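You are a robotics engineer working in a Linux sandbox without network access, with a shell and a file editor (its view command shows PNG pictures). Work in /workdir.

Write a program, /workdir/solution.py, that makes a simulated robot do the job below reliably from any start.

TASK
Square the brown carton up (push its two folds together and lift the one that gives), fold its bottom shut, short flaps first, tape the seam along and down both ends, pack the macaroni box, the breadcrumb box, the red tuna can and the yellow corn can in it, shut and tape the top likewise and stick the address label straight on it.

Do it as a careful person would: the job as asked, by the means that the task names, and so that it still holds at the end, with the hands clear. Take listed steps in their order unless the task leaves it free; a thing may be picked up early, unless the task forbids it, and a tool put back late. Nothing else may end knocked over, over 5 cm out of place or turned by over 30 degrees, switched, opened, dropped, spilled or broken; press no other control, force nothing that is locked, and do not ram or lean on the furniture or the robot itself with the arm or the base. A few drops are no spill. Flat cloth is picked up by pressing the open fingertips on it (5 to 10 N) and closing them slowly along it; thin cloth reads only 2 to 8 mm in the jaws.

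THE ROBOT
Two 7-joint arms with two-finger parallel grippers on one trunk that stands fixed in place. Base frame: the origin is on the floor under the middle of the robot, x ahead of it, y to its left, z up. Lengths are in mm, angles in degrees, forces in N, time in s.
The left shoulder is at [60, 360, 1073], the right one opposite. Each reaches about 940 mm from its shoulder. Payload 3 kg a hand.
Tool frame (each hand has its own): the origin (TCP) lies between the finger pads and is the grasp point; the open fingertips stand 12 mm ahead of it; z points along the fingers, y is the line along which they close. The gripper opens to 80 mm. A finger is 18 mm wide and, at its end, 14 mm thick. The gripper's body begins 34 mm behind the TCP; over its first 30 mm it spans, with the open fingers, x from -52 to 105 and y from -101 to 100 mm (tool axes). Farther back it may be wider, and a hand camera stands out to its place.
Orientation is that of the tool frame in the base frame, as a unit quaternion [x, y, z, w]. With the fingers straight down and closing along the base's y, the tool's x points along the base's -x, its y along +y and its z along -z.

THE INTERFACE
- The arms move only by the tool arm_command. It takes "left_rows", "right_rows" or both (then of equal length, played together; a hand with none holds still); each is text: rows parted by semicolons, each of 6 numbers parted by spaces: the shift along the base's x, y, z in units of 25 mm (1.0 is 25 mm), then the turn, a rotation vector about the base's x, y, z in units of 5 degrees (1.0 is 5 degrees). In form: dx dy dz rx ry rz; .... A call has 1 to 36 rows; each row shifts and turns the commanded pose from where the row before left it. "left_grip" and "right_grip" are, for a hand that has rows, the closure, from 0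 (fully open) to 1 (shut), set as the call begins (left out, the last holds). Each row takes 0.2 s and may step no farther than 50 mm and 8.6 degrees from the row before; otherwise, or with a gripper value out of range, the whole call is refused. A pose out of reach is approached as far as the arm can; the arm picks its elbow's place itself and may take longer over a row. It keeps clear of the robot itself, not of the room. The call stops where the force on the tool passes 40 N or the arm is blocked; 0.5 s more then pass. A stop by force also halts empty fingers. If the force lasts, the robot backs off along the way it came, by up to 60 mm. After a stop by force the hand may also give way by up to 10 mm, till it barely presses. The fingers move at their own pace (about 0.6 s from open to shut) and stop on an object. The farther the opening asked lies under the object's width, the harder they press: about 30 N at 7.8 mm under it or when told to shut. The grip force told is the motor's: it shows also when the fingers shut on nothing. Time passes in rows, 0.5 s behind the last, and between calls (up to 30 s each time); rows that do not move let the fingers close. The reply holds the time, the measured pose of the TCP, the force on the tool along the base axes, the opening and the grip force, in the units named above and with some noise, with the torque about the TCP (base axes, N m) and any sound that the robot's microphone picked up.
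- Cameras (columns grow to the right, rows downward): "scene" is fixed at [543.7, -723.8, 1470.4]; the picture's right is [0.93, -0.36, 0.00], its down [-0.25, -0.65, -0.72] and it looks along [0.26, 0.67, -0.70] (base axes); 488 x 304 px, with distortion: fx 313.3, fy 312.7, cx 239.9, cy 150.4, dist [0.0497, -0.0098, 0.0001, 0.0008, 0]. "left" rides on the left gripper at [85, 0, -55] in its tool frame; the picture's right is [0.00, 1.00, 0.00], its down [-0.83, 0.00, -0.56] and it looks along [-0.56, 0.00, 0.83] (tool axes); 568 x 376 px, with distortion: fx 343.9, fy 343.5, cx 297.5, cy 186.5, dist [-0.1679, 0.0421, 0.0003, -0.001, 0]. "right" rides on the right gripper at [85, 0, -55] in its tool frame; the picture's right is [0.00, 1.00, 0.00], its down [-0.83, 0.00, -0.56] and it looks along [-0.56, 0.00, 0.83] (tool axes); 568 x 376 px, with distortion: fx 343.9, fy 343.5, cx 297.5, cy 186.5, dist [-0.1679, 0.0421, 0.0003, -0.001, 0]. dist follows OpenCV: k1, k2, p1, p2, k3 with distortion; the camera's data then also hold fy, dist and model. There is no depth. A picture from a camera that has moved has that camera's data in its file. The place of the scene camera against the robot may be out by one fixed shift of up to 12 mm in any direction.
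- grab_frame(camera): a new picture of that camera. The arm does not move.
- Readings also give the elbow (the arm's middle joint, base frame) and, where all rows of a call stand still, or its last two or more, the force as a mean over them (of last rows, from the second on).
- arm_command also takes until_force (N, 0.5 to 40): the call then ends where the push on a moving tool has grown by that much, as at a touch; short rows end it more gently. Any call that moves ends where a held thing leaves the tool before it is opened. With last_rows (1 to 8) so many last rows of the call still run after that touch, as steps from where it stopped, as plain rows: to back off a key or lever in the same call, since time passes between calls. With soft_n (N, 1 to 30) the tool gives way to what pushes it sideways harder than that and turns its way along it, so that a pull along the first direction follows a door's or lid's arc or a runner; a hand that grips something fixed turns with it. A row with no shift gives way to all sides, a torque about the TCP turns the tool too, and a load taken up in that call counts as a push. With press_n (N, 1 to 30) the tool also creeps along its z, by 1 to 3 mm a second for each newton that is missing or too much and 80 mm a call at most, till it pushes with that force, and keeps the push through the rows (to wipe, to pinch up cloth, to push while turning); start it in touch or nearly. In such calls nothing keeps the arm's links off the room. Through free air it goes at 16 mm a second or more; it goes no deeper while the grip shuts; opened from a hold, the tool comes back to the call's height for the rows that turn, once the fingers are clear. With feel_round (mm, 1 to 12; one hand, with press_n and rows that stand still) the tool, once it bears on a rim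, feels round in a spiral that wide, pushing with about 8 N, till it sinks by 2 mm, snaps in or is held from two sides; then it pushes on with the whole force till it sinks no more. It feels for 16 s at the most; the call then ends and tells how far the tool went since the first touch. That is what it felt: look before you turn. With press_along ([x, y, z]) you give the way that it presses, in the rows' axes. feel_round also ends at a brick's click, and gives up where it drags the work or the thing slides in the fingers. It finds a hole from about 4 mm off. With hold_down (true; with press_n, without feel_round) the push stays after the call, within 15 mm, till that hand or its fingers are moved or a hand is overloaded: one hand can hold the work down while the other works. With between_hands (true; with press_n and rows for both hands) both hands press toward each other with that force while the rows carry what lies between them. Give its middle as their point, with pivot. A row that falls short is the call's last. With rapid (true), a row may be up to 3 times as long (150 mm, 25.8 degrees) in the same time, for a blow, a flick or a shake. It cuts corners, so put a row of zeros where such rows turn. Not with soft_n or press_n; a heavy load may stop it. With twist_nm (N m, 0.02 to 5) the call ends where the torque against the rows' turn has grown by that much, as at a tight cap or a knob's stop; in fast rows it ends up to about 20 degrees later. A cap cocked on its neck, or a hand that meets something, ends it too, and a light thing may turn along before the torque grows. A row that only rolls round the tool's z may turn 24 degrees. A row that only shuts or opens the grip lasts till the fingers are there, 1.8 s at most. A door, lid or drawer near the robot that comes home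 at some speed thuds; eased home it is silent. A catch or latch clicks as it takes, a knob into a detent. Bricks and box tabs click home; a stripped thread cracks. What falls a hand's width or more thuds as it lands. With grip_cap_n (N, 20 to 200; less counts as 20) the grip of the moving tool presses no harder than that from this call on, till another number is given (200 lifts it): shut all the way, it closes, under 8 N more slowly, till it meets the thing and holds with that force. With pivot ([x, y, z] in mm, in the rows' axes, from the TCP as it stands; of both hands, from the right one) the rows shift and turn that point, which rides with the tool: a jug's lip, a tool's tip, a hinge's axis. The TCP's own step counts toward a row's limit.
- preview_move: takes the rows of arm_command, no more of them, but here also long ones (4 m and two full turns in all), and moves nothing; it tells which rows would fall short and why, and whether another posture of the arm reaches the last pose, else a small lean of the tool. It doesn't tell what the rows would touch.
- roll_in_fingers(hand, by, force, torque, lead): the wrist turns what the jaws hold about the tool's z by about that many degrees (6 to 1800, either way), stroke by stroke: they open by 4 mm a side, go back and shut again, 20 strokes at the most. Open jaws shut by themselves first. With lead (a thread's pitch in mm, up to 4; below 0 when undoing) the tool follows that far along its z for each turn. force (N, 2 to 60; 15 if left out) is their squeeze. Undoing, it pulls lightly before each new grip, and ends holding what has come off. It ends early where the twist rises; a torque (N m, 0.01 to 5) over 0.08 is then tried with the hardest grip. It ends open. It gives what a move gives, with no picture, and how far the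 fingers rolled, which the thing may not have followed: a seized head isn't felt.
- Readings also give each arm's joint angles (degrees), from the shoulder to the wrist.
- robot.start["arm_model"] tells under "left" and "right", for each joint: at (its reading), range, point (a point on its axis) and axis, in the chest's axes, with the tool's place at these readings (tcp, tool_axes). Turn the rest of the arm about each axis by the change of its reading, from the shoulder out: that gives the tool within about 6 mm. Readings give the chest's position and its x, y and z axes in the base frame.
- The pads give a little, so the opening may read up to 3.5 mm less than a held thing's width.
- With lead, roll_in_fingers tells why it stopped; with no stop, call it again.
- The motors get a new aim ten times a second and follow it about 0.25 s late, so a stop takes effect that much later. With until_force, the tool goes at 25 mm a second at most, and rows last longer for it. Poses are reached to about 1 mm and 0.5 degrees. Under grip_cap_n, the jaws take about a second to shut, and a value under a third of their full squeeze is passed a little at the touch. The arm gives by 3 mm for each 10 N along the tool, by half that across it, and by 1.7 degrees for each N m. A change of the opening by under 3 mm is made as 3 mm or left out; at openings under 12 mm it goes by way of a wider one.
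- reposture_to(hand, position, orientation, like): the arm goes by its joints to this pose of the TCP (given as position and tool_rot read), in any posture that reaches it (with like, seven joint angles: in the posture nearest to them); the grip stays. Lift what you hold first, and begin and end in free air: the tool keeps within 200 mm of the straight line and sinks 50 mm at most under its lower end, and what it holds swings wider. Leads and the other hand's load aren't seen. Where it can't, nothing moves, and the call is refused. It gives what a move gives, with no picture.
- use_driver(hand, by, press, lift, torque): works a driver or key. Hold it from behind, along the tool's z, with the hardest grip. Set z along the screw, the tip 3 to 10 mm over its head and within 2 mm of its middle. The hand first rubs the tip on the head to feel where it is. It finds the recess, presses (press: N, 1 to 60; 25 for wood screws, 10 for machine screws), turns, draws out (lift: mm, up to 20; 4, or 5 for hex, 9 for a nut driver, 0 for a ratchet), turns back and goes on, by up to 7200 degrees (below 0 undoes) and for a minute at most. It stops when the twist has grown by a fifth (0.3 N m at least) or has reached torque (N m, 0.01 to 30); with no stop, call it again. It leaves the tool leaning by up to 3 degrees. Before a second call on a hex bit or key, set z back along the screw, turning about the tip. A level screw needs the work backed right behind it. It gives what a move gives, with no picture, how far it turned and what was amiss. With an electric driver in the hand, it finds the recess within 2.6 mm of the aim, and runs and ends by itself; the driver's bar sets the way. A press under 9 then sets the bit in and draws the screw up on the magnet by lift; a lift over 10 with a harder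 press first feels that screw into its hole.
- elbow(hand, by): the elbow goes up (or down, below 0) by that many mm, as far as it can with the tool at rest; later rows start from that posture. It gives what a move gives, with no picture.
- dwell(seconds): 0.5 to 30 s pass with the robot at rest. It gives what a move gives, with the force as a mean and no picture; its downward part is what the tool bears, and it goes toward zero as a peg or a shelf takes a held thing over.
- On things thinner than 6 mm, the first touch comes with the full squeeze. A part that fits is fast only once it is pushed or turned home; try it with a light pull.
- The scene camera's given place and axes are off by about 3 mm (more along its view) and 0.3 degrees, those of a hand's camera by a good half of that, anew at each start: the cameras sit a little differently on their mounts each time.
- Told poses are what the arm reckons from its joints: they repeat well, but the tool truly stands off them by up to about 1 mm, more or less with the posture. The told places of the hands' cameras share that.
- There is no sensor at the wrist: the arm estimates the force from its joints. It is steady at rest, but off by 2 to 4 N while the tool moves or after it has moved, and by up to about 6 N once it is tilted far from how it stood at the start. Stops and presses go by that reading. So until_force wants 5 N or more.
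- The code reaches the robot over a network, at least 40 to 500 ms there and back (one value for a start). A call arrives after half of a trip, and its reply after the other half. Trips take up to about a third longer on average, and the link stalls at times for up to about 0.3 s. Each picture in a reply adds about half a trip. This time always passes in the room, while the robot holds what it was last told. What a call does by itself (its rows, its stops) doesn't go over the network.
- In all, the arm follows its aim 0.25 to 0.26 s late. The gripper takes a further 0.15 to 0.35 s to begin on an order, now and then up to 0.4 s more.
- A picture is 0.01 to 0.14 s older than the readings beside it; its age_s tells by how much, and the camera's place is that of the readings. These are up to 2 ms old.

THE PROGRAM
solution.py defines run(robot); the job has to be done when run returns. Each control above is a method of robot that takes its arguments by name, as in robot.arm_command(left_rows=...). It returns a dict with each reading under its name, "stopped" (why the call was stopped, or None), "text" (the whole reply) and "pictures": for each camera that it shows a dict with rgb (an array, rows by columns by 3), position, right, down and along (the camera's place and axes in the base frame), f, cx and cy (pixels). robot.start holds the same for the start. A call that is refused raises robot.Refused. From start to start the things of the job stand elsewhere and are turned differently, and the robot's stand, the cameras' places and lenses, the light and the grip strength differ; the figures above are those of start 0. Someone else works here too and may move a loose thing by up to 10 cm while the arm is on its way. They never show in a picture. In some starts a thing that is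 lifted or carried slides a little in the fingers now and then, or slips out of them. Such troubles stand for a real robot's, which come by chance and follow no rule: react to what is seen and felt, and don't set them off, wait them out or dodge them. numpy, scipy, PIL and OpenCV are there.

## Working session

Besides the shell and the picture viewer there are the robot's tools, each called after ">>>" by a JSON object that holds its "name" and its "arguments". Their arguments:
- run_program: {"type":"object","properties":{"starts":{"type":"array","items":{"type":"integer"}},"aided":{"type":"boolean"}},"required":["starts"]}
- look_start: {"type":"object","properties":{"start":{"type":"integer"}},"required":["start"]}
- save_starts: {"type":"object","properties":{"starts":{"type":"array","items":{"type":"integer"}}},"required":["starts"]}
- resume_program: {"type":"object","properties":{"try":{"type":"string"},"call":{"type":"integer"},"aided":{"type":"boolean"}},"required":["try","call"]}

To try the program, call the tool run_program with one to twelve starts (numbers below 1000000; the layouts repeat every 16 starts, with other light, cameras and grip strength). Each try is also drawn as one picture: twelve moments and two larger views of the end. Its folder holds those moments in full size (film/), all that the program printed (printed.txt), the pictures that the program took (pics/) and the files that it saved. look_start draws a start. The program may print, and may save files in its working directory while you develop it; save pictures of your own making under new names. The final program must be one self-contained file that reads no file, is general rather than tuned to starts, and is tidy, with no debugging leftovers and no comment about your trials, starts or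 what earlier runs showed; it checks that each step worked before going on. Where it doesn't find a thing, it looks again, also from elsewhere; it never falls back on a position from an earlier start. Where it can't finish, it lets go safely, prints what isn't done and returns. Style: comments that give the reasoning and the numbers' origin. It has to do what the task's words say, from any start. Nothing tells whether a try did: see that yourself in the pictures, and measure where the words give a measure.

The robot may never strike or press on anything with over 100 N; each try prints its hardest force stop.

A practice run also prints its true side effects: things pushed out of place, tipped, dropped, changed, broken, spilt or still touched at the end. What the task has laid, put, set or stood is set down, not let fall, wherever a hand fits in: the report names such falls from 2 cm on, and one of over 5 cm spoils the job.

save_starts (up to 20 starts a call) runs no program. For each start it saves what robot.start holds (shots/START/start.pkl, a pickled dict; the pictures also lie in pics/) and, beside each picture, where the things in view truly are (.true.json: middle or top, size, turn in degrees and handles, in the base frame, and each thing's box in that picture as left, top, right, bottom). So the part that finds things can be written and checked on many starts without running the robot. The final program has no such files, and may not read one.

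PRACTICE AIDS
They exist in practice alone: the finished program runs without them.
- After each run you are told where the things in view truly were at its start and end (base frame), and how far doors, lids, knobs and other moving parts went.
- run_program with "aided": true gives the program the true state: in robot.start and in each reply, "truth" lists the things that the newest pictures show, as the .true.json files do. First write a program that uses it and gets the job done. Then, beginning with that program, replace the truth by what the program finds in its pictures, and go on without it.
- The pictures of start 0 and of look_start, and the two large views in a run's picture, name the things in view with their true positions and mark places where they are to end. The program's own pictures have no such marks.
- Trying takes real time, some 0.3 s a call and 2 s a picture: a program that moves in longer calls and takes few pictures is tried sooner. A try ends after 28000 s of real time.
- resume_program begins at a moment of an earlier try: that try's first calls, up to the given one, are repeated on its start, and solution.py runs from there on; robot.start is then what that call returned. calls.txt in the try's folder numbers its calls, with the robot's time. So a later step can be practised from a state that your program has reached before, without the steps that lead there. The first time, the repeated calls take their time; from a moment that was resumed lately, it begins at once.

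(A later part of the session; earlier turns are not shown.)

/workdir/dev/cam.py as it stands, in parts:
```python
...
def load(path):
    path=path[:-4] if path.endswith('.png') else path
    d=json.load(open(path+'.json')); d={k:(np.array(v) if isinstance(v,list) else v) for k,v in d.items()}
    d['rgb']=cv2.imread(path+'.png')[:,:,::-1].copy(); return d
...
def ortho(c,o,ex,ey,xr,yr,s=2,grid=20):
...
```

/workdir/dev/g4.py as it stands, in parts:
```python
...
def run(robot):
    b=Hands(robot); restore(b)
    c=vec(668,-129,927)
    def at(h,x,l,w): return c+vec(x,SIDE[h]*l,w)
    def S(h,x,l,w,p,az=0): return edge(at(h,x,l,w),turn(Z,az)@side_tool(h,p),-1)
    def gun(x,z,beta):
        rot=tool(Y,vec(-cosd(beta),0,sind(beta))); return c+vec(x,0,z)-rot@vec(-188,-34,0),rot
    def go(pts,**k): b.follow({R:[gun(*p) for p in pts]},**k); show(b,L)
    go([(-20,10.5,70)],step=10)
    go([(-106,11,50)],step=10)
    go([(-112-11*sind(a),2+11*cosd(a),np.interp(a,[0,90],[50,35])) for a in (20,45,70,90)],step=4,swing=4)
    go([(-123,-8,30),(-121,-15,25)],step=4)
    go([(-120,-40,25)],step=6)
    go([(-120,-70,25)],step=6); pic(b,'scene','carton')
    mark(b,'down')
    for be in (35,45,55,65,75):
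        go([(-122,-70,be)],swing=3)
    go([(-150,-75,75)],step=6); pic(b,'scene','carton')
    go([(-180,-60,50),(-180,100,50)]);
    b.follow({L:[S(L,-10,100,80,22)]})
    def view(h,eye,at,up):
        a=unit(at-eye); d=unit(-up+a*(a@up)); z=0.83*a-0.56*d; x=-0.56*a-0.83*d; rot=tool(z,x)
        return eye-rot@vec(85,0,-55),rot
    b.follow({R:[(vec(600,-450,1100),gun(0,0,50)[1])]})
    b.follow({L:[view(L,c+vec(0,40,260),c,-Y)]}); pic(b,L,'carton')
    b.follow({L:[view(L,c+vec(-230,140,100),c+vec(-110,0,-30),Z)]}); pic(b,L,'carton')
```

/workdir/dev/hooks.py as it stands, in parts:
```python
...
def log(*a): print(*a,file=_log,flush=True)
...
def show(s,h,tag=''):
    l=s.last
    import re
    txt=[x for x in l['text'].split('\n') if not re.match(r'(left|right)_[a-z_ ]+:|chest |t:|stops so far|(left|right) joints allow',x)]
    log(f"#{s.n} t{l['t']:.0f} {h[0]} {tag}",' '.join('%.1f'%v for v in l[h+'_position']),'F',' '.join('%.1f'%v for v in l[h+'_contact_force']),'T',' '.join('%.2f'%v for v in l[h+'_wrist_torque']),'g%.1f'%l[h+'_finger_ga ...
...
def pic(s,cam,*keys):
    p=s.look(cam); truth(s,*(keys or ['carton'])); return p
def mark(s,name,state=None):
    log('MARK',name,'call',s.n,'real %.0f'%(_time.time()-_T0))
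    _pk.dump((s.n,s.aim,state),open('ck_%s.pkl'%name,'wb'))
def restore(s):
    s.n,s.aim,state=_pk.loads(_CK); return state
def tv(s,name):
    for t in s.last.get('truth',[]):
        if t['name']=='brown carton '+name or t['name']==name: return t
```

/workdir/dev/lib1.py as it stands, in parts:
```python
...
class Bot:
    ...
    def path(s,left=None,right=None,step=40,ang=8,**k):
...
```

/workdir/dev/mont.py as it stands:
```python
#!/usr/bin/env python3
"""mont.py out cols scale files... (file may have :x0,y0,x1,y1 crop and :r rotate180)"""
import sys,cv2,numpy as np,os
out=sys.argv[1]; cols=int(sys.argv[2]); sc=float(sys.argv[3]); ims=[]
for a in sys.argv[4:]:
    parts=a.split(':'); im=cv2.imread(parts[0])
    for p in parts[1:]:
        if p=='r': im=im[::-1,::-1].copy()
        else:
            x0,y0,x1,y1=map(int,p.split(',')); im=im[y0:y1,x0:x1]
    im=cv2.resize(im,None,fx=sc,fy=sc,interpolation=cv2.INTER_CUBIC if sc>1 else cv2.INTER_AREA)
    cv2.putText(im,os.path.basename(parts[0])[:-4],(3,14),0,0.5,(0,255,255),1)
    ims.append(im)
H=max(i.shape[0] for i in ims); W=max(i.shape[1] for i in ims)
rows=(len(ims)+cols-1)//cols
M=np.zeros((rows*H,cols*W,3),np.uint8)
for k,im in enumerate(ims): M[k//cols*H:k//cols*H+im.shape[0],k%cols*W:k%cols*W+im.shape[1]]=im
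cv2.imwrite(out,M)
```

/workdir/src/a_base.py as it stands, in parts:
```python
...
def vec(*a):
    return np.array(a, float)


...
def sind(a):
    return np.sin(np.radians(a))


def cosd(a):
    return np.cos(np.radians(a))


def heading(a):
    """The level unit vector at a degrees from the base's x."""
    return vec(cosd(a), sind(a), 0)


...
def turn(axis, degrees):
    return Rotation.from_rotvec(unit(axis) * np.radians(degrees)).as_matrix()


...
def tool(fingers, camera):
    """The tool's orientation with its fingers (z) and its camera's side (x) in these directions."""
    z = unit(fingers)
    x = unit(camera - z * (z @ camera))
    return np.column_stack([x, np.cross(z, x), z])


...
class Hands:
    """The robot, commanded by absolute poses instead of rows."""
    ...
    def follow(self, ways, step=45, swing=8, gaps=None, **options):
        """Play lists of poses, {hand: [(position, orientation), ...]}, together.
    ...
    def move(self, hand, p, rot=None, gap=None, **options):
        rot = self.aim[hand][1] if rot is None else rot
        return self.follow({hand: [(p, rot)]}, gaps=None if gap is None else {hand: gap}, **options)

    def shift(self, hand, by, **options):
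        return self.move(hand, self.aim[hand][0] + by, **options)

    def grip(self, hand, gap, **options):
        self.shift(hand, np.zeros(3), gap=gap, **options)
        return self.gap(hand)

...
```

>>> {"name": "resume_program", "arguments": {"try": "023_start11", "call": 136, "aided": true}}

```text
start 11: the program ran to its end; ended at 321 s after 21 calls; force stops 0; side effects: kit tape gun is still touched; picture: runs/024_start11/film.png
truly, at the start (base frame, mm): brown carton middle [723.0, -125.0, 752.0], turned -90.0 degrees; macaroni box middle [917.0, -98.0, 770.0], turned 162.0 degrees; brown carton inside top [678.0, -125.0, 828.0], turned -90.0 degrees; breadcrumb box middle [922.0, -239.0, 767.0], turned 145.0 degrees; red tuna can middle [578.0, 109.0, 769.0], turned 2.0 degrees; yellow corn can middle [645.0, 199.0, 771.0], turned 38.0 degrees; address label middle [848.0, 145.0, 825.0], turned -90.0 degrees; brown carton back bottom flap middle [634.0, -275.0, 761.0], turned to 0.0 degrees (shut 90.0, open 0.0); brown carton back wall middle [723.0, -275.0, 761.0], turned to 178.0 degrees (shut 90.0, open 0.0); brown carton front bottom flap middle [634.0, -125.0, 752.0], turned to 0.0 degrees (shut 90.0, open 0.0); brown carton left bottom flap middle [638.0, -90.0, 758.0], turned to 0.0 degrees (shut 90.0, open 0.0); brown carton back top flap middle [812.0, -275.0, 761.0], turned to 0.0 degrees (shut 90.0, open 0.0); brown carton left wall middle [723.0, -90.0, 758.0], turned to 2.0 degrees (shut 90.0, open 0.0); red tape gun middle [747.0, -496.0, 779.0], turned 10.0 degrees; brown carton front top flap middle [812.0, -125.0, 752.0], turned to 0.0 degrees (shut 90.0, open 0.0); label feeder middle [874.0, 145.0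, 787.0], turned -90.0 degrees
truly, at the end (base frame, mm): brown carton middle [714.0, -194.0, 876.0], turned 7.0 degrees; macaroni box middle [917.0, -98.0, 770.0], turned 162.0 degrees; brown carton inside top [705.0, -118.0, 921.0], turned 7.0 degrees; breadcrumb box middle [922.0, -239.0, 767.0], turned 145.0 degrees; red tuna can middle [578.0, 109.0, 769.0], turned 2.0 degrees; yellow corn can middle [645.0, 199.0, 771.0], turned 38.0 degrees; address label middle [848.0, 145.0, 825.0], turned -90.0 degrees; red tape gun middle [641.0, -448.0, 1075.0], turned 1.0 degrees; brown carton left wall middle [596.0, -131.0, 876.0], turned to 88.3 degrees (shut 90.0, open 0.0); brown carton left bottom flap middle [634.0, -128.0, 923.0], turned to 90.0 degrees (shut 90.0, open 0.0); brown carton left top flap middle [596.0, -131.0, 792.0], turned to -0.0 degrees (shut 90.0, open 0.0); brown carton back wall middle [700.0, -41.0, 876.0], turned to 91.7 degrees (shut 90.0, open 0.0); brown carton back bottom flap middle [704.0, -79.0, 927.0], turned to 90.3 degrees (shut 90.0, open 0.0); brown carton front bottom flap middle [709.0, -156.0, 927.0], turned to 90.2 degrees (shut 90.0, open 0.0); brown carton back top flap middle [700.0, -42.0, 788.0], turned to 1.9 degrees (shut 90.0, open 0.0); brown carton right bottom flap middle [780.0, -108.0, 923.0], turned to 90.0 degrees (shut 90.0, open 0.0)
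truly, parts that move: brown carton back bottom flap turns from 90 (shut) to 0 (open) degrees: 0 at the start, 0 to 90.3 on the way, 90.3 at the end; brown carton back wall turns from 90 (shut) to 0 (open) degrees: 178 at the start, 91.7 to 178 on the way, 91.7 at the end; brown carton front bottom flap turns from 90 (shut) to 0 (open) degrees: 0 at the start, 0 to 90.3 on the way, 90.2 at the end; brown carton left bottom flap turns from 90 (shut) to 0 (open) degrees: 0 at the start, 0 to 90 on the way, 90 at the end; brown carton back top flap turns from 90 (shut) to 0 (open) degrees: 0 at the start, 0 to 1.9 on the way, 1.9 at the end; brown carton left wall turns from 90 (shut) to 0 (open) degrees: 2 at the start, 2 to 88.3 on the way, 88.3 at the end; brown carton front top flap turns from 90 (shut) to 0 (open) degrees: 0 at the start, 0 to 1.4 on the way, 0.6 at the end; brown carton right bottom flap turns from 90 (shut) to 0 (open) degrees: 89.7 at the start, 89.7 to 90 on the way, 90 at the end
```

```bash
cd /workdir; d=$(dev/last); cut -c1-220 $d/log.txt | grep -v " l  "; ls $d/pics | grep png;  python3 dev/mont.py /tmp/m.png 2 1.2 $d/pics/*.png
```

```text
#137 t285 r e2.1/0.7 615.7 -127.7 1127.5 F -1.4 -0.1 5.4 T -0.45 -0.16 -0.53 g21.8 q -26 12 31 118 88 82 29 heard: rip, rip, rip
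#138 t288 r e2.0/0.8 466.2 -127.3 1103.7 F -2.0 -0.2 2.3 T -0.48 -0.20 -0.66 g21.8 q -26 -10 29 147 95 92 1 heard: rip, rip, rip
#139 t293 r e2.0/0.4 409.3 -127.7 1063.7 F -2.3 -0.4 -0.4 T -0.61 0.39 -0.55 g21.8 q -26 -15 30 157 97 94 -19 
#140 t296 r e3.2/0.8 388.6 -127.6 1020.6 F -5.9 0.5 -1.2 T -0.50 0.82 -0.52 g21.8 q -26 -10 31 160 96 92 -35 heard: rip
#141 t298 r e3.9/0.8 388.7 -127.6 995.7 F -7.1 -0.2 -0.9 T -0.54 0.78 -0.68 g21.8 q -26 -3 31 159 95 90 -40 heard: rip
#142 t299 r e3.5/0.7 389.2 -127.4 965.8 F -5.6 -0.1 -1.7 T -0.53 0.76 -0.58 g21.8 q -26 3 31 157 93 87 -45 
#143 pic scene
   TRUTH back W 92@[671, -52, 876]; back b 90; brown carton [668, -206, 876] y1 t90; front b 90; left W 88@[557, -130, 876]; left b 90; right W 88@[781, -128, 876]; right b 90; right t -0
MARK down call 143 real 129
#144 t301 r e2.7/0.2 409.5 -127.4 992.0 F -4.2 -0.1 -1.9 T -0.44 0.45 -0.78 g21.8 q -26 0 31 155 94 88 -30 
#145 t302 r e3.0/0.3 434.6 -127.7 1012.9 F -5.2 0.8 -1.6 T -0.62 0.83 -0.74 g21.8 q -26 0 30 152 93 88 -16 
#146 t304 r e5.3/0.8 461.2 -126.8 1030.5 F -14.6 -1.6 5.1 T -0.74 0.83 -0.62 g21.8 q -26 0 30 147 92 87 -2 
#147 t305 r e7.0/1.2 491.2 -126.9 1044.3 F -17.0 -2.3 12.7 T -0.55 0.95 -0.33 g21.8 q -26 3 29 142 91 87 9 
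#148 t307 r e6.4/0.9 525.1 -126.8 1050.5 F -14.3 -1.3 12.4 T -0.43 0.68 -0.51 g22.0 q -25 8 29 136 90 85 21 
#149 t308 r e2.4/0.6 501.0 -127.7 1040.8 F -1.7 -0.5 -1.7 T -0.42 0.10 -0.56 g21.8 q -25 5 29 140 91 85 19 
#150 pic scene
   TRUTH back W 92@[700, -43, 876]; back b 90; brown carton [715, -196, 876] y7 t90; front b 90; front t 1; left W 88@[597, -133, 876]; left b 90; right W 88@[819, -106, 877]; right b 90; right t -0
#151 t311 r e2.5/0.3 391.9 -127.5 1191.4 F -1.3 0.8 -2.6 T -0.44 0.25 -0.63 g21.8 q -23 -37 24 157 100 101 17 heard: snap
#152 t313 l e3.4/0.2 659.5 -23.7 1021.7 F 1.8 1.4 -4.3 T -0.58 -0.17 -0.23 g79.9 q -33 52 70 106 34 27 76 
#153 t316 r e1.8/0.4 599.2 -448.5 1099.5 F -3.1 -0.5 -1.9 T -0.60 0.16 -0.70 g21.8 q -42 24 12 103 66 111 8 
#154 t317 l e3.1/0.3 669.6 -65.6 1091.0 F 0.3 0.9 -3.6 T -0.42 -0.19 0.00 g79.9 q -10 34 49 91 16 43 108 
#155 pic left
   TRUTH back W 92@[700, -41, 876]; back b 90; brown carton [714, -194, 876] y7 t90; front b 90; front t 1; left W 88@[596, -131, 876]; left b 90; right W 88@[818, -104, 876]; right b 90; right t -0
#156 t320 l e3.2/0.6 474.5 -31.3 942.7 F 2.0 1.3 -5.8 T -0.59 -0.62 -0.28 g79.9 q -27 31 63 144 163 61 -21 
#157 pic left
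   TRUTH back W 92@[700, -41, 876]; back b 90; brown carton [714, -194, 876] y7 t90; front b 90; front t 1; left W 88@[596, -131, 876]; left b 90; right W 88@[818, -104, 876]; right b 90; right t -0
175_left.png
183_scene.png
190_scene.png
195_left.png
197_left.png
```

View /tmp/m.png

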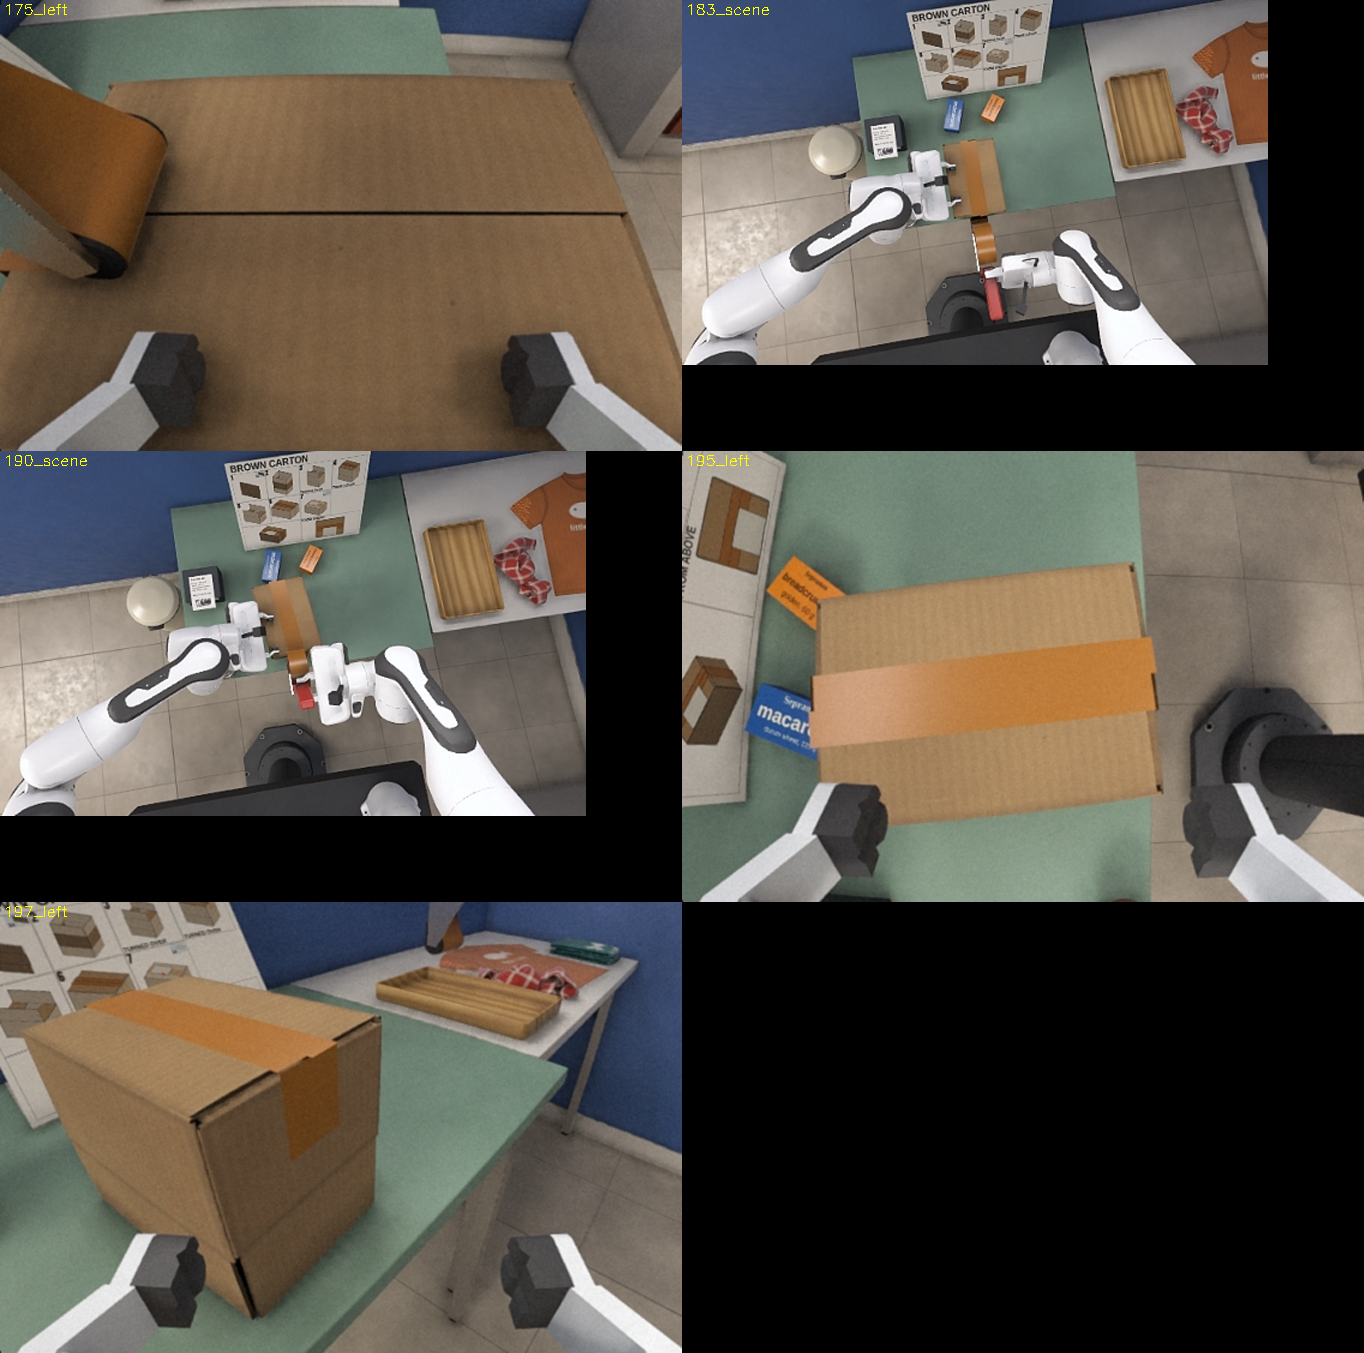

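```bash
cd /workdir; python3 - <<'EOF'
s=open('dev/g4.py').read()
a=s.index("    go([(-20,10.5,70)]"); e=s.index("    go([(-180,-60,50)")
s=s[:a]+'''    for x in (-130,-140,-155,-170,-190,-210,-230,-250):
        go([(x,-70,25)],step=8)
        if x==-170: pic(b,'scene','carton')
'''+s[e:]
s=s.replace("go([(-180,-60,50),(-180,100,50)])","go([(-200,100,50)])")
s=s.replace("    b.follow({L:[view(L,c+vec(0,40,260),c,-Y)]}); pic(b,L,'carton')\n","    b.follow({L:[view(L,c+vec(0,40,260),c,-Y)]})\n")
open('dev/g5.py','w').write(s)
EOF
dev/b g5.py 24 down
```

```text
024_start11 MARK down call 143 real 129
```

>>> {"name": "resume_program", "arguments": {"try": "024_start11", "call": 143}}

```text
start 11: the program ran to its end; ended at 319 s after 15 calls; force stops 0; side effects: kit tape gun is still touched; picture: runs/025_start11/film.png
truly, at the start (base frame, mm): brown carton middle [723.0, -125.0, 752.0], turned -90.0 degrees; macaroni box middle [917.0, -98.0, 770.0], turned 162.0 degrees; brown carton inside top [678.0, -125.0, 828.0], turned -90.0 degrees; breadcrumb box middle [922.0, -239.0, 767.0], turned 145.0 degrees; red tuna can middle [578.0, 109.0, 769.0], turned 2.0 degrees; yellow corn can middle [645.0, 199.0, 771.0], turned 38.0 degrees; address label middle [848.0, 145.0, 825.0], turned -90.0 degrees; brown carton back bottom flap middle [634.0, -275.0, 761.0], turned to 0.0 degrees (shut 90.0, open 0.0); brown carton back wall middle [723.0, -275.0, 761.0], turned to 178.0 degrees (shut 90.0, open 0.0); brown carton front bottom flap middle [634.0, -125.0, 752.0], turned to 0.0 degrees (shut 90.0, open 0.0); brown carton left bottom flap middle [638.0, -90.0, 758.0], turned to 0.0 degrees (shut 90.0, open 0.0); brown carton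 back top flap middle [812.0, -275.0, 761.0], turned to 0.0 degrees (shut 90.0, open 0.0); brown carton left wall middle [723.0, -90.0, 758.0], turned to 2.0 degrees (shut 90.0, open 0.0); red tape gun middle [747.0, -496.0, 779.0], turned 10.0 degrees; brown carton front top flap middle [812.0, -125.0, 752.0], turned to 0.0 degrees (shut 90.0, open 0.0); label feeder middle [874.0, 145.0, 787.0], turned -90.0 degrees
truly, at the end (base frame, mm): brown carton middle [667.0, -203.0, 876.0], turned 1.0 degrees; macaroni box middle [917.0, -98.0, 770.0], turned 162.0 degrees; brown carton inside top [666.0, -127.0, 921.0], turned 1.0 degrees; breadcrumb box middle [922.0, -239.0, 767.0], turned 145.0 degrees; red tuna can middle [578.0, 109.0, 769.0], turned 2.0 degrees; yellow corn can middle [645.0, 199.0, 771.0], turned 38.0 degrees; address label middle [848.0, 145.0, 825.0], turned -90.0 degrees; red tape gun middle [642.0, -450.0, 1076.0], turned 0.0 degrees; brown carton left wall middle [556.0, -128.0, 876.0], turned to 88.3 degrees (shut 90.0, open 0.0); brown carton left bottom flap middle [595.0, -128.0, 923.0], turned to 90.0 degrees (shut 90.0, open 0.0); brown carton left top flap middle [556.0, -128.0, 792.0], turned to -0.0 degrees (shut 90.0, open 0.0); brown carton back bottom flap middle [670.0, -88.0, 927.0], turned to 90.3 degrees (shut 90.0, open 0.0); brown carton back wall middle [670.0, -50.0, 876.0], turned to 91.7 degrees (shut 90.0, open 0.0); brown carton front bottom flap middle [667.0, -165.0, 927.0], turned to 90.2 degrees (shut 90.0, open 0.0); brown carton back top flap middle [670.0, -51.0, 788.0], turned to 1.9 degrees (shut 90.0, open 0.0); brown carton right bottom flap middle [742.0, -125.0, 923.0], turned to 90.0 degrees (shut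 90.0, open 0.0)
truly, parts that move: brown carton back bottom flap turns from 90 (shut) to 0 (open) degrees: 0 at the start, 0 to 90.3 on the way, 90.3 at the end; brown carton back wall turns from 90 (shut) to 0 (open) degrees: 178 at the start, 91.7 to 178 on the way, 91.7 at the end; brown carton front bottom flap turns from 90 (shut) to 0 (open) degrees: 0 at the start, 0 to 90.3 on the way, 90.2 at the end; brown carton left bottom flap turns from 90 (shut) to 0 (open) degrees: 0 at the start, 0 to 90 on the way, 90 at the end; brown carton back top flap turns from 90 (shut) to 0 (open) degrees: 0 at the start, 0 to 1.9 on the way, 1.9 at the end; brown carton left wall turns from 90 (shut) to 0 (open) degrees: 2 at the start, 2 to 88.3 on the way, 88.3 at the end; brown carton front top flap turns from 90 (shut) to 0 (open) degrees: 0 at the start, 0 to 0 on the way, 0 at the end; brown carton right bottom flap turns from 90 (shut) to 0 (open) degrees: 90 at the start, 90 to 90 on the way, 90 at the end
```

```bash
cd /workdir; d=$(dev/last); cut -c1-220 $d/log.txt | grep -v " l  "; ls $d/pics | grep png;  python3 dev/mont.py /tmp/m.png 3 0.9 $d/pics/*.png
```

```text
#144 t300 r e2.6/0.3 380.5 -127.7 965.5 F -0.9 0.1 -1.8 T -0.45 0.21 -0.47 g21.8 q -26 2 31 159 94 87 -46 
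#145 t301 r e2.2/0.3 370.4 -128.0 966.1 F -1.8 -0.4 -2.8 T -0.31 0.30 -0.60 g21.8 q -26 0 31 161 94 88 -47 
#146 t302 r e2.0/0.3 355.7 -127.8 966.3 F -1.6 0.4 -2.0 T -0.43 0.41 -0.58 g21.8 q -26 -1 31 163 95 89 -47 
#147 t304 r e2.2/0.3 340.7 -128.0 965.8 F -2.0 0.1 -1.2 T -0.42 0.24 -0.54 g21.8 q -25 -3 31 166 95 90 -48 
#148 pic scene
#149 t305 r e2.8/0.4 320.1 -127.4 966.0 F -1.8 0.0 -1.6 T -0.41 0.34 -0.58 g21.8 q -24 -6 31 169 97 91 -48 
#150 t306 r e2.2/0.3 300.9 -127.5 966.0 F -2.4 -0.2 -1.5 T -0.47 0.31 -0.63 g21.8 q -23 -9 31 172 98 93 -49 heard: snap
#151 t307 r e12.1/0.3 293.8 -127.5 965.3 F -1.7 0.2 -2.3 T -0.48 0.21 -0.51 g21.8 q -6 -9 13 173 97 90 -49 right hand out of reach, approached as far as the arm can: row 2 (row 2: joint 4 at its end (1 is at the shoulder
#152 t308 r e32.2/0.3 294.1 -127.6 965.4 F -1.9 -0.1 -2.7 T -0.45 0.21 -0.58 g21.8 q -4 -9 11 173 97 90 -49 right hand out of reach, approached as far as the arm can: row 1 (row 1: joint 4 at its end (1 is at the shoulde
#153 t310 r e0.5/0.7 372.8 -128.7 1192.8 F -3.1 0.4 -0.8 T -0.60 0.25 -0.64 g21.8 q 19 -38 -11 159 89 78 17 
#154 t312 l e5.5/0.2 658.3 -22.0 1014.4 F 1.3 0.9 -4.3 T -0.57 -0.35 -0.25 g79.9 q -33 53 70 107 34 27 75 
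#155 t315 r e0.6/0.4 599.8 -450.5 1099.7 F -2.9 0.7 -1.3 T -0.54 0.26 -0.73 g21.8 q -2 29 -35 102 79 126 4 
#156 t316 l e5.5/0.5 668.1 -64.5 1083.4 F 0.4 2.1 -3.7 T -0.42 -0.14 0.03 g79.9 q -10 34 49 92 16 43 107 
#157 t319 l e5.9/0.5 471.5 -30.5 935.2 F 1.0 0.8 -5.0 T -0.50 -0.44 -0.21 g79.9 q -23 29 59 145 163 63 -19 
#158 pic left
185_scene.png
190_scene.png
200_left.png
```

View /tmp/m.png

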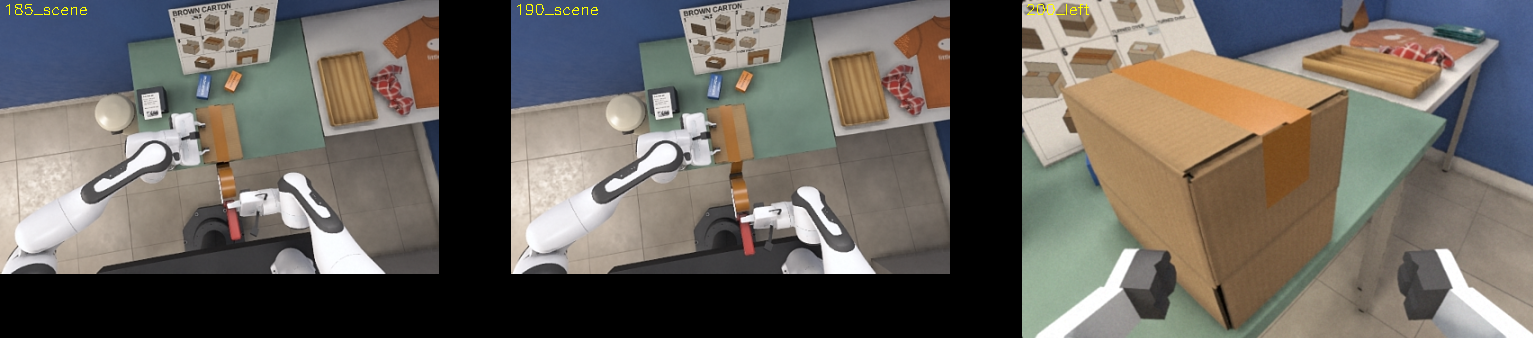

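```bash
cd /workdir; d=$(dev/last); python3 - <<EOF
import sys; sys.path.insert(0,'dev')
from cam import *
c=load('$d/pics/200_left.png')
im=ortho(c,[554.3,-128,930.5],[0,-1,0],[0,0,1],(-100,100),(-190,20),s=3,grid=20)
c=load('runs/002_start0/pics/028_right.png')
cv2.imwrite('/tmp/m.png',im)
EOF
python3 dev/mont.py /tmp/a.png 3 0.9 runs/002_start0/pics/0{20,23,25,28}_right.png runs/002_start0/pics/03{0,2}_left.png
```

```text
(no output)
```

View /tmp/m.png

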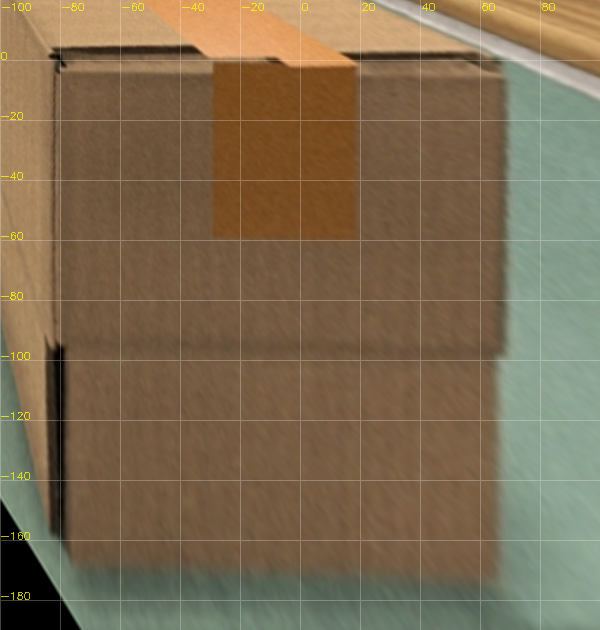

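```bash
cd /workdir; cat > dev/g6.py <<'EOF'
DOWN=tool(-Z,-X)
SIDE={L:1,R:-1}
def side_tool(h,pitch): return tool(vec(0,-SIDE[h]*cosd(pitch),-sind(pitch)),Z)
def edge(p,rot,side): return p-12*rot[:,2]-9*side*rot[:,0],rot
def run(robot):
    b=Hands(robot); restore(b)
    c=vec(670,-128,927)
    def at(h,x,l,w): return c+vec(x,SIDE[h]*l,w)
    def face(a,r,off=3.5): return 75-r*sind(a)+off*cosd(a), r*cosd(a)+off*sind(a)
    def S(h,x,l,w,p,az=0): return edge(at(h,x,l,w),turn(Z,az)@side_tool(h,p),-1)
    def push(h,x,a,off=3.5,r=52):
        p=np.interp(a,[45,85],[15,36])
        return edge(at(h,x,*face(a,r+18,off)),side_tool(h,p),1) if a<p else S(h,x,*face(a,r,off),p)
    def A(w,s=3): return S(R,0,s,w,55)
    b.follow({h:[(vec(670,-128+SIDE[h]*190,1080),turn(X,-SIDE[h]*8)@DOWN),S(h,0,175,130,30)] for h in (L,R)},gaps={L:80,R:80})
    b.follow({R:[A(130),A(45)],L:[S(L,-45,175,60,15),push(L,-45,-42,15)]})
    b.follow({R:[A(-13)]},step=10); pic(b,'scene','carton')
    b.follow({L:[push(L,-45,a) for a in range(-40,1,5)]},step=8); show(b,R); pic(b,'scene','carton')
    b.follow({L:[push(L,-45,a) for a in range(5,51,5)]},step=8); show(b,R); pic(b,'scene','carton')
    b.follow({R:[A(40,12),A(120,22)]},step=20); pic(b,'scene','carton')
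    b.follow({L:[push(L,-45,a) for a in range(55,101,5)]},step=8); pic(b,'scene','carton')
    b.follow({R:[S(R,70,170,130,30),push(R,70,-42,15)]},gaps={R:0})
    b.follow({R:[push(R,70,a) for a in range(-40,21,5)]},step=10); show(b,L); pic(b,'scene','carton')
    b.follow({R:[push(R,70,a) for a in range(25,96,5)]},step=10); show(b,L); pic(b,'scene','carton')
    def D(a,w=0):
        l,h=face(a,55); return S(L,-70,l-20*1,h+w,40,40)
    b.follow({L:[push(L,-45,a) for a in range(90,44,-9)]+[push(L,-45,45,25)]},step=15)
    b.follow({L:[D(45,30)]},gaps={L:62})
    b.follow({L:[D(a) for a in range(45,91,5)]+[D(90,-12)]},step=8); pic(b,'scene','carton')
    b.follow({R:[S(R,70,26,30,36),S(R,70,120,80,30)]},step=20); show(b,L); pic(b,'scene','carton')
    mark(b,'hold')
    gx=heading(10); Hd=vec(658,-530,779)+gx*48; rg=tool(-Z,-gx)
    b.follow({R:[(Hd+Z*200,rg),(Hd,rg)]},gaps={R:60}); b.grip(R,0)
    b.move(R,Hd+Z*200,rg,step=25)
    def gun(x,z,beta):
        rot=tool(Y,vec(-cosd(beta),0,sind(beta))); return c+vec(x,0,z)-rot@vec(-188,-34,0),rot
    def go(pts,**k): b.follow({R:[gun(*p) for p in pts]},**k)
    t=tv(b,'brown carton'); c[0]=t['centre'][0]+2; c[1]=t['centre'][1]+76.7; log(c)
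    b.follow({R:[(vec(700,-400,1100),rg),gun(150,60,70),gun(150,40,80),gun(140,-60,86)]})
    go([(125,-60,86),(113,-60,86)],step=5)
    go([(113,3,86)]+[(110+3*cosd(a),3+8*sind(a),86) for a in (30,60,90)]+[(70,10.5,80)],step=6)
    b.follow({L:[S(L,-70,0,30,40,40),S(L,-50,60,30,22,0),S(L,-10,55,20,22)]},gaps={L:80})
    b.follow({L:[S(L,-10,55,-8,22)]},step=6)
    go([(-20,10.5,70),(-106,11,50)],step=12)
    go([(-112-11*sind(a),2+11*cosd(a),np.interp(a,[0,90],[50,35])) for a in (20,45,70,90)]+[(-123,-8,30),(-120,-15,25),(-120,-65,25)],step=6,swing=4)
    go([(-150,-65,25),(-205,-55,45),(-205,100,60)],step=20)
    b.follow({R:[(vec(650,-450,1100),gun(0,0,30)[1]),(Hd+Z*200,rg),(Hd+Z*20,rg)]})
    b.move(R,Hd+Z*1,rg,step=5); b.grip(R,60); b.shift(R,Z*200)
    b.follow({L:[S(L,-10,60,30,22),S(L,-10,130,60,22)]}); pic(b,'scene','carton','gun')
    mark(b,'taped')
EOF
dev/b g6.py 19 flared
```

```text
019_start11 MARK flared call 85 real 31
```

>>> {"name": "resume_program", "arguments": {"try": "019_start11", "call": 85, "aided": true}}

```text
start 11: the program ran to its end; ended at 275 s after 40 calls; force stops 0; side effects: none; picture: runs/026_start11/film.png
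truly, at the start (base frame, mm): brown carton middle [723.0, -125.0, 752.0], turned -90.0 degrees; macaroni box middle [917.0, -98.0, 770.0], turned 162.0 degrees; brown carton inside top [678.0, -125.0, 828.0], turned -90.0 degrees; breadcrumb box middle [922.0, -239.0, 767.0], turned 145.0 degrees; red tuna can middle [578.0, 109.0, 769.0], turned 2.0 degrees; yellow corn can middle [645.0, 199.0, 771.0], turned 38.0 degrees; address label middle [848.0, 145.0, 825.0], turned -90.0 degrees; brown carton back bottom flap middle [634.0, -275.0, 761.0], turned to 0.0 degrees (shut 90.0, open 0.0); brown carton back wall middle [723.0, -275.0, 761.0], turned to 178.0 degrees (shut 90.0, open 0.0); brown carton front bottom flap middle [634.0, -125.0, 752.0], turned to 0.0 degrees (shut 90.0, open 0.0); brown carton left bottom flap middle [638.0, -90.0, 758.0], turned to 0.0 degrees (shut 90.0, open 0.0); brown carton back top flap middle [812.0, -275.0, 761.0], turned to 0.0 degrees (shut 90.0, open 0.0); brown carton left wall middle [723.0, -90.0, 758.0], turned to 2.0 degrees (shut 90.0, open 0.0); red tape gun middle [747.0, -496.0, 779.0], turned 10.0 degrees; brown carton front top flap middle [812.0, -125.0, 752.0], turned to 0.0 degrees (shut 90.0, open 0.0); label feeder middle [874.0, 145.0, 787.0], turned -90.0 degrees
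truly, at the end (base frame, mm): brown carton middle [675.0, -204.0, 876.0], turned 3.0 degrees; macaroni box middle [917.0, -98.0, 770.0], turned 162.0 degrees; brown carton inside top [670.0, -127.0, 921.0], turned 3.0 degrees; breadcrumb box middle [922.0, -239.0, 767.0], turned 145.0 degrees; red tuna can middle [578.0, 109.0, 769.0], turned 2.0 degrees; yellow corn can middle [645.0, 199.0, 771.0], turned 38.0 degrees; address label middle [848.0, 145.0, 825.0], turned -90.0 degrees; brown carton back bottom flap middle [675.0, -88.0, 927.0], turned to 90.3 degrees (shut 90.0, open 0.0); brown carton back wall middle [672.0, -50.0, 876.0], turned to 92.5 degrees (shut 90.0, open 0.0); brown carton right bottom flap middle [747.0, -121.0, 923.0], turned to 90.0 degrees (shut 90.0, open 0.0); brown carton left bottom flap middle [600.0, -133.0, 923.0], turned to 90.0 degrees (shut 90.0, open 0.0); brown carton front bottom flap middle [673.0, -166.0, 927.0], turned to 90.3 degrees (shut 90.0, open 0.0); red tape gun middle [749.0, -500.0, 779.0], turned 10.0 degrees; brown carton left wall middle [562.0, -133.0, 876.0], turned to 87.5 degrees (shut 90.0, open 0.0); brown carton back top flap middle [672.0, -51.0, 788.0], turned to 1.9 degrees (shut 90.0, open 0.0); brown carton left top flap middle [562.0, -133.0, 792.0], turned to -0.0 degrees (shut 90.0, open 0.0)
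truly, parts that move: brown carton back bottom flap turns from 90 (shut) to 0 (open) degrees: 0 at the start, -62.6 to 90.3 on the way, 90.3 at the end; brown carton back wall turns from 90 (shut) to 0 (open) degrees: 178 at the start, 92.3 to 178 on the way, 92.5 at the end; brown carton front bottom flap turns from 90 (shut) to 0 (open) degrees: 0 at the start, -64.8 to 90.3 on the way, 90.3 at the end; brown carton left bottom flap turns from 90 (shut) to 0 (open) degrees: 0 at the start, 0 to 101.8 on the way, 90 at the end; brown carton back top flap turns from 90 (shut) to 0 (open) degrees: 0 at the start, -0.6 to 2.3 on the way, 1.9 at the end; brown carton left wall turns from 90 (shut) to 0 (open) degrees: 2 at the start, 2 to 87.7 on the way, 87.5 at the end; brown carton front top flap turns from 90 (shut) to 0 (open) degrees: 0 at the start, 0 to 0.6 on the way, 0.5 at the end; brown carton right bottom flap turns from 90 (shut) to 0 (open) degrees: 77.1 at the start, 77 to 101.2 on the way, 90 at the end
```

```bash
cd /workdir; d=$(dev/last); cut -c1-220 $d/log.txt; ls $d/pics | grep png
```

```text
#86 t186 l e1.2/0.1 670.6 52.9 1071.8 F 0.8 1.0 -5.1 T -0.51 -0.30 -0.09 g80.0 q 12 19 3 103 69 61 66 
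#86 t186 r e1.5/0.2 669.5 -309.4 1069.5 F -0.9 -0.1 1.8 T -0.33 -0.28 -0.31 g80.0 q -19 18 9 104 56 81 58 
#87 t188 r e1.6/0.4 669.2 -131.7 986.3 F -1.4 0.8 0.4 T -0.18 -0.03 -0.25 g80.0 q 0 20 14 108 39 49 77 
#87 t188 l e1.6/0.3 626.5 18.8 963.8 F 1.7 1.0 -5.3 T -0.59 -0.29 0.01 g80.0 q 9 27 8 112 90 64 42 
#88 t190 r e1.3/0.4 669.9 -131.6 928.3 F 0.2 0.8 3.8 T -0.33 -0.15 -0.16 g80.0 q 0 26 16 109 40 43 74 
#89 pic scene
   TRUTH back W 92@[674, -52, 876]; back b -34; back t 0; brown carton [668, -205, 876] y0 t90; front b -35; front t 0; left W 88@[559, -129, 876]; left b 102; right W 88@[783, -128, 876]; right b 101
#90 t192 l e1.3/0.4 626.0 -34.9 991.8 F 2.6 3.9 -4.9 T -0.70 -0.18 -0.24 g80.0 q 13 27 11 108 92 59 46 
#90 t192 r  668.5 -132.2 928.6 F -1.4 -1.2 3.7 T -0.37 -0.09 -0.13 g80.0 q 0 26 16 109 40 43 74 
#91 pic scene
   TRUTH back W 92@[673, -53, 877]; back b -2; back t 0; brown carton [667, -206, 876] y0 t90; front b -35; left W 88@[558, -130, 877]; left b 102; left t -0; right W 88@[782, -129, 877]; right b 101
#92 t195 l e3.7/0.6 625.7 -81.9 978.9 F 2.4 4.2 -0.3 T -0.67 -0.26 -0.01 g79.9 q 19 30 10 103 93 54 47 
#92 t195 r  668.7 -131.5 928.5 F -0.5 -0.4 3.2 T -0.33 -0.04 -0.17 g80.0 q 0 26 16 109 40 43 74 
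#93 pic scene
   TRUTH back W 92@[672, -57, 876]; back b 42; back t -0; brown carton [668, -211, 876] y1 t90; front b -35; left W 88@[558, -135, 876]; left b 102; left t -0; right W 88@[782, -133, 876]; right b 101
#94 t198 r e2.0/0.3 668.5 -150.2 1060.9 F -0.4 0.6 0.8 T -0.17 0.03 -0.18 g80.0 q -2 14 14 105 37 57 82 
#95 pic scene
   TRUTH back W 93@[672, -59, 876]; back b 41; back t -1; brown carton [668, -212, 876] y1 t90; front b -35; left W 87@[558, -136, 876]; left b 83; left t -0; right W 87@[782, -134, 876]; right b 88
#96 t200 l e7.1/0.5 626.3 -102.0 942.5 F -0.1 1.1 6.3 T -0.47 0.02 0.06 g80.0 q 27 33 6 99 76 41 63 
#97 pic scene
   TRUTH back W 92@[673, -57, 876]; back b 90; back t 1; brown carton [668, -211, 876] y1 t90; front b -35; left W 88@[558, -135, 876]; left b 90; left t -0; right W 88@[782, -133, 876]; right b 90
#98 t203 r e1.3/0.4 739.0 -275.5 962.8 F -2.2 0.1 2.0 T -0.44 -0.08 -0.50 g0.0 q -21 43 16 88 63 81 51 
#99 t206 r e2.5/0.3 739.9 -200.3 988.6 F -0.1 -3.2 2.5 T -0.59 -0.15 -0.49 g0.0 q -16 39 18 91 67 75 53 
#99 t206 l  627.2 -100.4 942.6 F 1.1 2.8 6.7 T -0.45 -0.04 0.04 g79.9 q 27 33 6 99 76 41 63 
#100 pic scene
   TRUTH back W 93@[672, -53, 877]; back b 90; back t 2; brown carton [671, -207, 877] y2 t90; front b 17; left W 87@[560, -134, 876]; left b 90; left t -0; right W 87@[784, -126, 877]; right b 90
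#101 t210 r e3.0/0.5 739.1 -155.1 943.1 F -1.7 -1.4 5.9 T -0.34 -0.12 -0.27 g0.0 q -5 37 14 92 55 59 61 
#101 t210 l  626.8 -100.7 942.6 F 0.9 2.4 6.3 T -0.47 -0.01 -0.02 g79.9 q 27 33 6 99 76 41 63 
#102 pic scene
   TRUTH back W 93@[671, -51, 876]; back b 90; brown carton [672, -205, 876] y3 t90; front b 90; left W 87@[560, -133, 876]; left b 90; left t -0; right W 87@[784, -122, 876]; right b 90; right t -0
#103 t212 l e0.8/0.1 625.6 -63.3 993.5 F 1.7 1.8 -4.9 T -0.57 -0.17 -0.21 g80.0 q 15 28 11 105 93 57 47 
#104 t214 l e0.9/0.1 598.6 -106.7 1013.3 F 0.3 0.8 -3.6 T -0.36 -0.36 -0.09 g62.0 q 37 23 11 107 86 -1 88 
#105 t218 l e9.5/0.8 599.0 -125.9 942.5 F -0.5 -0.1 13.0 T -0.36 -0.35 0.15 g62.0 q 44 33 3 96 119 0 57 
#106 pic scene
   TRUTH back W 92@[671, -52, 876]; back b 90; brown carton [672, -205, 876] y3 t90; front b 90; left W 88@[560, -134, 876]; left b 90; left t -0; right W 88@[784, -123, 876]; right b 90; right t -0
#107 t220 r e1.8/0.5 738.7 -254.3 1019.6 F -1.4 -0.1 1.2 T -0.36 -0.11 -0.46 g0.0 q -14 32 12 91 56 74 60 
#107 t220 l  599.0 -126.0 942.5 F -1.0 0.4 13.2 T -0.38 -0.33 0.10 g62.0 q 44 33 3 96 119 0 57 
#108 pic scene
   TRUTH back W 92@[671, -52, 876]; back b 90; back t 2; brown carton [672, -205, 876] y3 t90; front b 90; left W 88@[560, -134, 876]; left b 90; left t -0; right W 88@[784, -123, 876]; right b 90
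MARK hold call 108 real 150
#109 t225 r e1.6/0.5 705.2 -523.3 779.0 F 0.5 -1.2 0.8 T 0.02 0.12 -0.10 g60.0 q -17 44 3 98 -4 37 -21 
#110 t226 r e1.4/0.3 704.4 -522.6 778.4 F 1.5 -1.5 1.3 T 0.05 0.17 -0.15 g21.8 q -17 44 3 98 -4 37 -21 
#111 t229 r e2.6/0.8 704.3 -523.4 977.4 F 0.6 -0.2 -4.8 T -0.21 0.46 -0.07 g21.8 q -19 25 5 97 -3 58 -22 
[ 674.  -129.3  927. ]
#112 t235 r e2.8/0.3 834.5 -131.8 1055.7 F -1.6 -0.2 -1.1 T -0.75 0.17 -0.59 g21.8 q -11 59 25 57 70 78 62 
#113 t237 r e3.0/2.4 808.8 -132.1 1056.8 F 4.3 0.2 -1.1 T -0.36 -0.99 -0.52 g21.8 q -14 53 27 69 72 77 56 
#114 t242 r e3.7/0.8 744.4 -130.8 1131.9 F -0.7 0.5 6.5 T -0.38 -0.19 -0.67 g21.8 q -20 35 30 88 77 77 49 heard: rip, rip, rip, rip
#115 t244 l e1.8/0.3 665.2 -66.0 961.0 F 1.1 1.1 -3.7 T -0.67 -0.26 -0.07 g80.0 q 18 35 8 96 85 53 53 
#116 t246 l e9.2/0.5 665.3 -67.1 940.9 F -0.5 1.3 10.9 T -0.70 0.00 -0.14 g80.0 q 18 38 8 95 86 53 51 
#117 t251 r e2.2/1.0 473.3 -131.5 1104.2 F -1.7 0.1 3.0 T -0.50 -0.23 -0.55 g21.8 q -29 -9 31 145 94 92 1 heard: rip, rip, rip, rip
#118 t259 r e2.7/1.5 396.0 -130.8 971.2 F -7.9 0.3 -2.3 T -0.43 0.92 -0.66 g21.8 q -29 3 33 157 92 87 -43 heard: rip, rip
#119 t262 r e2.6/0.4 404.1 -131.8 1206.2 F -2.2 -0.8 -2.0 T -0.44 0.12 -0.77 g21.8 q -25 -35 24 154 99 101 29 heard: snap
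#120 t269 r e2.7/0.6 705.7 -524.1 797.8 F 0.8 -0.6 -3.6 T -0.13 0.39 -0.01 g21.8 q -15 42 1 98 -2 38 -23 
#121 t271 r e2.8/0.6 705.6 -524.3 779.2 F 0.7 -1.3 -2.7 T -0.03 0.30 -0.08 g21.8 q -15 44 1 98 -2 37 -23 
#122 t272 r e3.1/0.6 705.9 -524.4 778.8 F 0.4 -1.7 0.9 T 0.17 0.02 -0.12 g59.9 q -15 44 1 98 -2 37 -23 
#123 t274 r e2.9/0.6 705.4 -523.8 978.1 F 0.3 -1.9 -0.1 T 0.15 0.10 -0.15 g59.9 q -15 25 1 97 -1 57 -23 
#124 t275 l e1.5/0.1 665.2 8.0 1000.7 F 1.3 1.3 -4.9 T -0.59 -0.23 -0.20 g80.0 q 12 27 6 103 82 59 54 
#125 pic scene
   TRUTH back W 92@[672, -50, 876]; back b 90; back t 2; brown carton [675, -204, 876] y3 t90; front b 90; left W 88@[562, -133, 876]; left b 90; red tape gun [749, -500, 779] y10 t0; right W 88@[785, -120, 876]; right b
MARK taped call 125 real 336
112_scene.png
116_scene.png
118_scene.png
120_scene.png
122_scene.png
124_scene.png
127_scene.png
129_scene.png
133_scene.png
135_scene.png
155_scene.png
```

```bash
cd /workdir; cat dev/lay.py; python3 dev/lay.py; ls -la /tmp/m.png
```

```text
import json,glob,numpy as np,cv2,pickle
S=0.42;W=int(1150*S);H=int(560*S)
M=np.full((H*4+0,W*4//4*3,3),255,np.uint8)
M=np.full((H*6,W*3,3),255,np.uint8)
def px(p): return (int((400-p[1])*S),int((1050-p[0])*S))
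for s in range(16):
    T={}
    for f in glob.glob(f'shots/{s}/pics/*.true.json')+glob.glob(f'shots/{s}/*.true.json'):
        d=json.load(open(f)); d=d if isinstance(d,list) else d.get('things',d)
        for t in d: T[t['name']]=t
    im=np.full((H,W,3),235,np.uint8)
    for y in range(-700,401,100): cv2.line(im,px((1050,y)),px((490,y)),(200,200,200) if y else (120,120,120),1)
    for x in range(500,1051,100): cv2.line(im,px((x,400)),px((x,-750)),(200,200,200),1)
    def rect(c,yaw,a,b,col,o=(0,0)):
        e=np.array([np.cos(np.radians(yaw)),np.sin(np.radians(yaw))]); n=np.array([-e[1],e[0]]); c=np.array(c[:2])+e*o[0]+n*o[1]
        cv2.fillPoly(im,[np.array([px(c+i*e*a/2+j*n*b/2) for i,j in((1,1),(1,-1),(-1,-1),(-1,1))])],col)
    for n,t in T.items():
        c=t.get('centre'); y=t.get('yaw')
        if n=='brown carton': rect(c,y,370,250,(90,140,190),(75,0))
        if n=='macaroni box': rect(c,y,110,54,(200,60,0))
        if n=='breadcrumb box': rect(c,y,90,50,(0,120,255))
        if 'can' in n and 'goal' not in n: cv2.circle(im,px(c),int(27*S),(0,0,220) if 'red' in n else (0,200,220),-1)
        if n=='label feeder': rect(c,y,120,118,(50,50,50))
        if n=='red tape gun': rect(c,y,300,125,(0,0,160))
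    cv2.putText(im,str(s),(3,14),0,0.5,(0,0,0),1); cv2.rectangle(im,(0,0),(W-1,H-1),(0,0,0),1)
    M[s//3*H:s//3*H+H,s%3*W:s%3*W+W]=im
cv2.imwrite('/tmp/m.png',M)
-rw-r--r-- 1 agent agent 176654 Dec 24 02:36 /tmp/m.png
```

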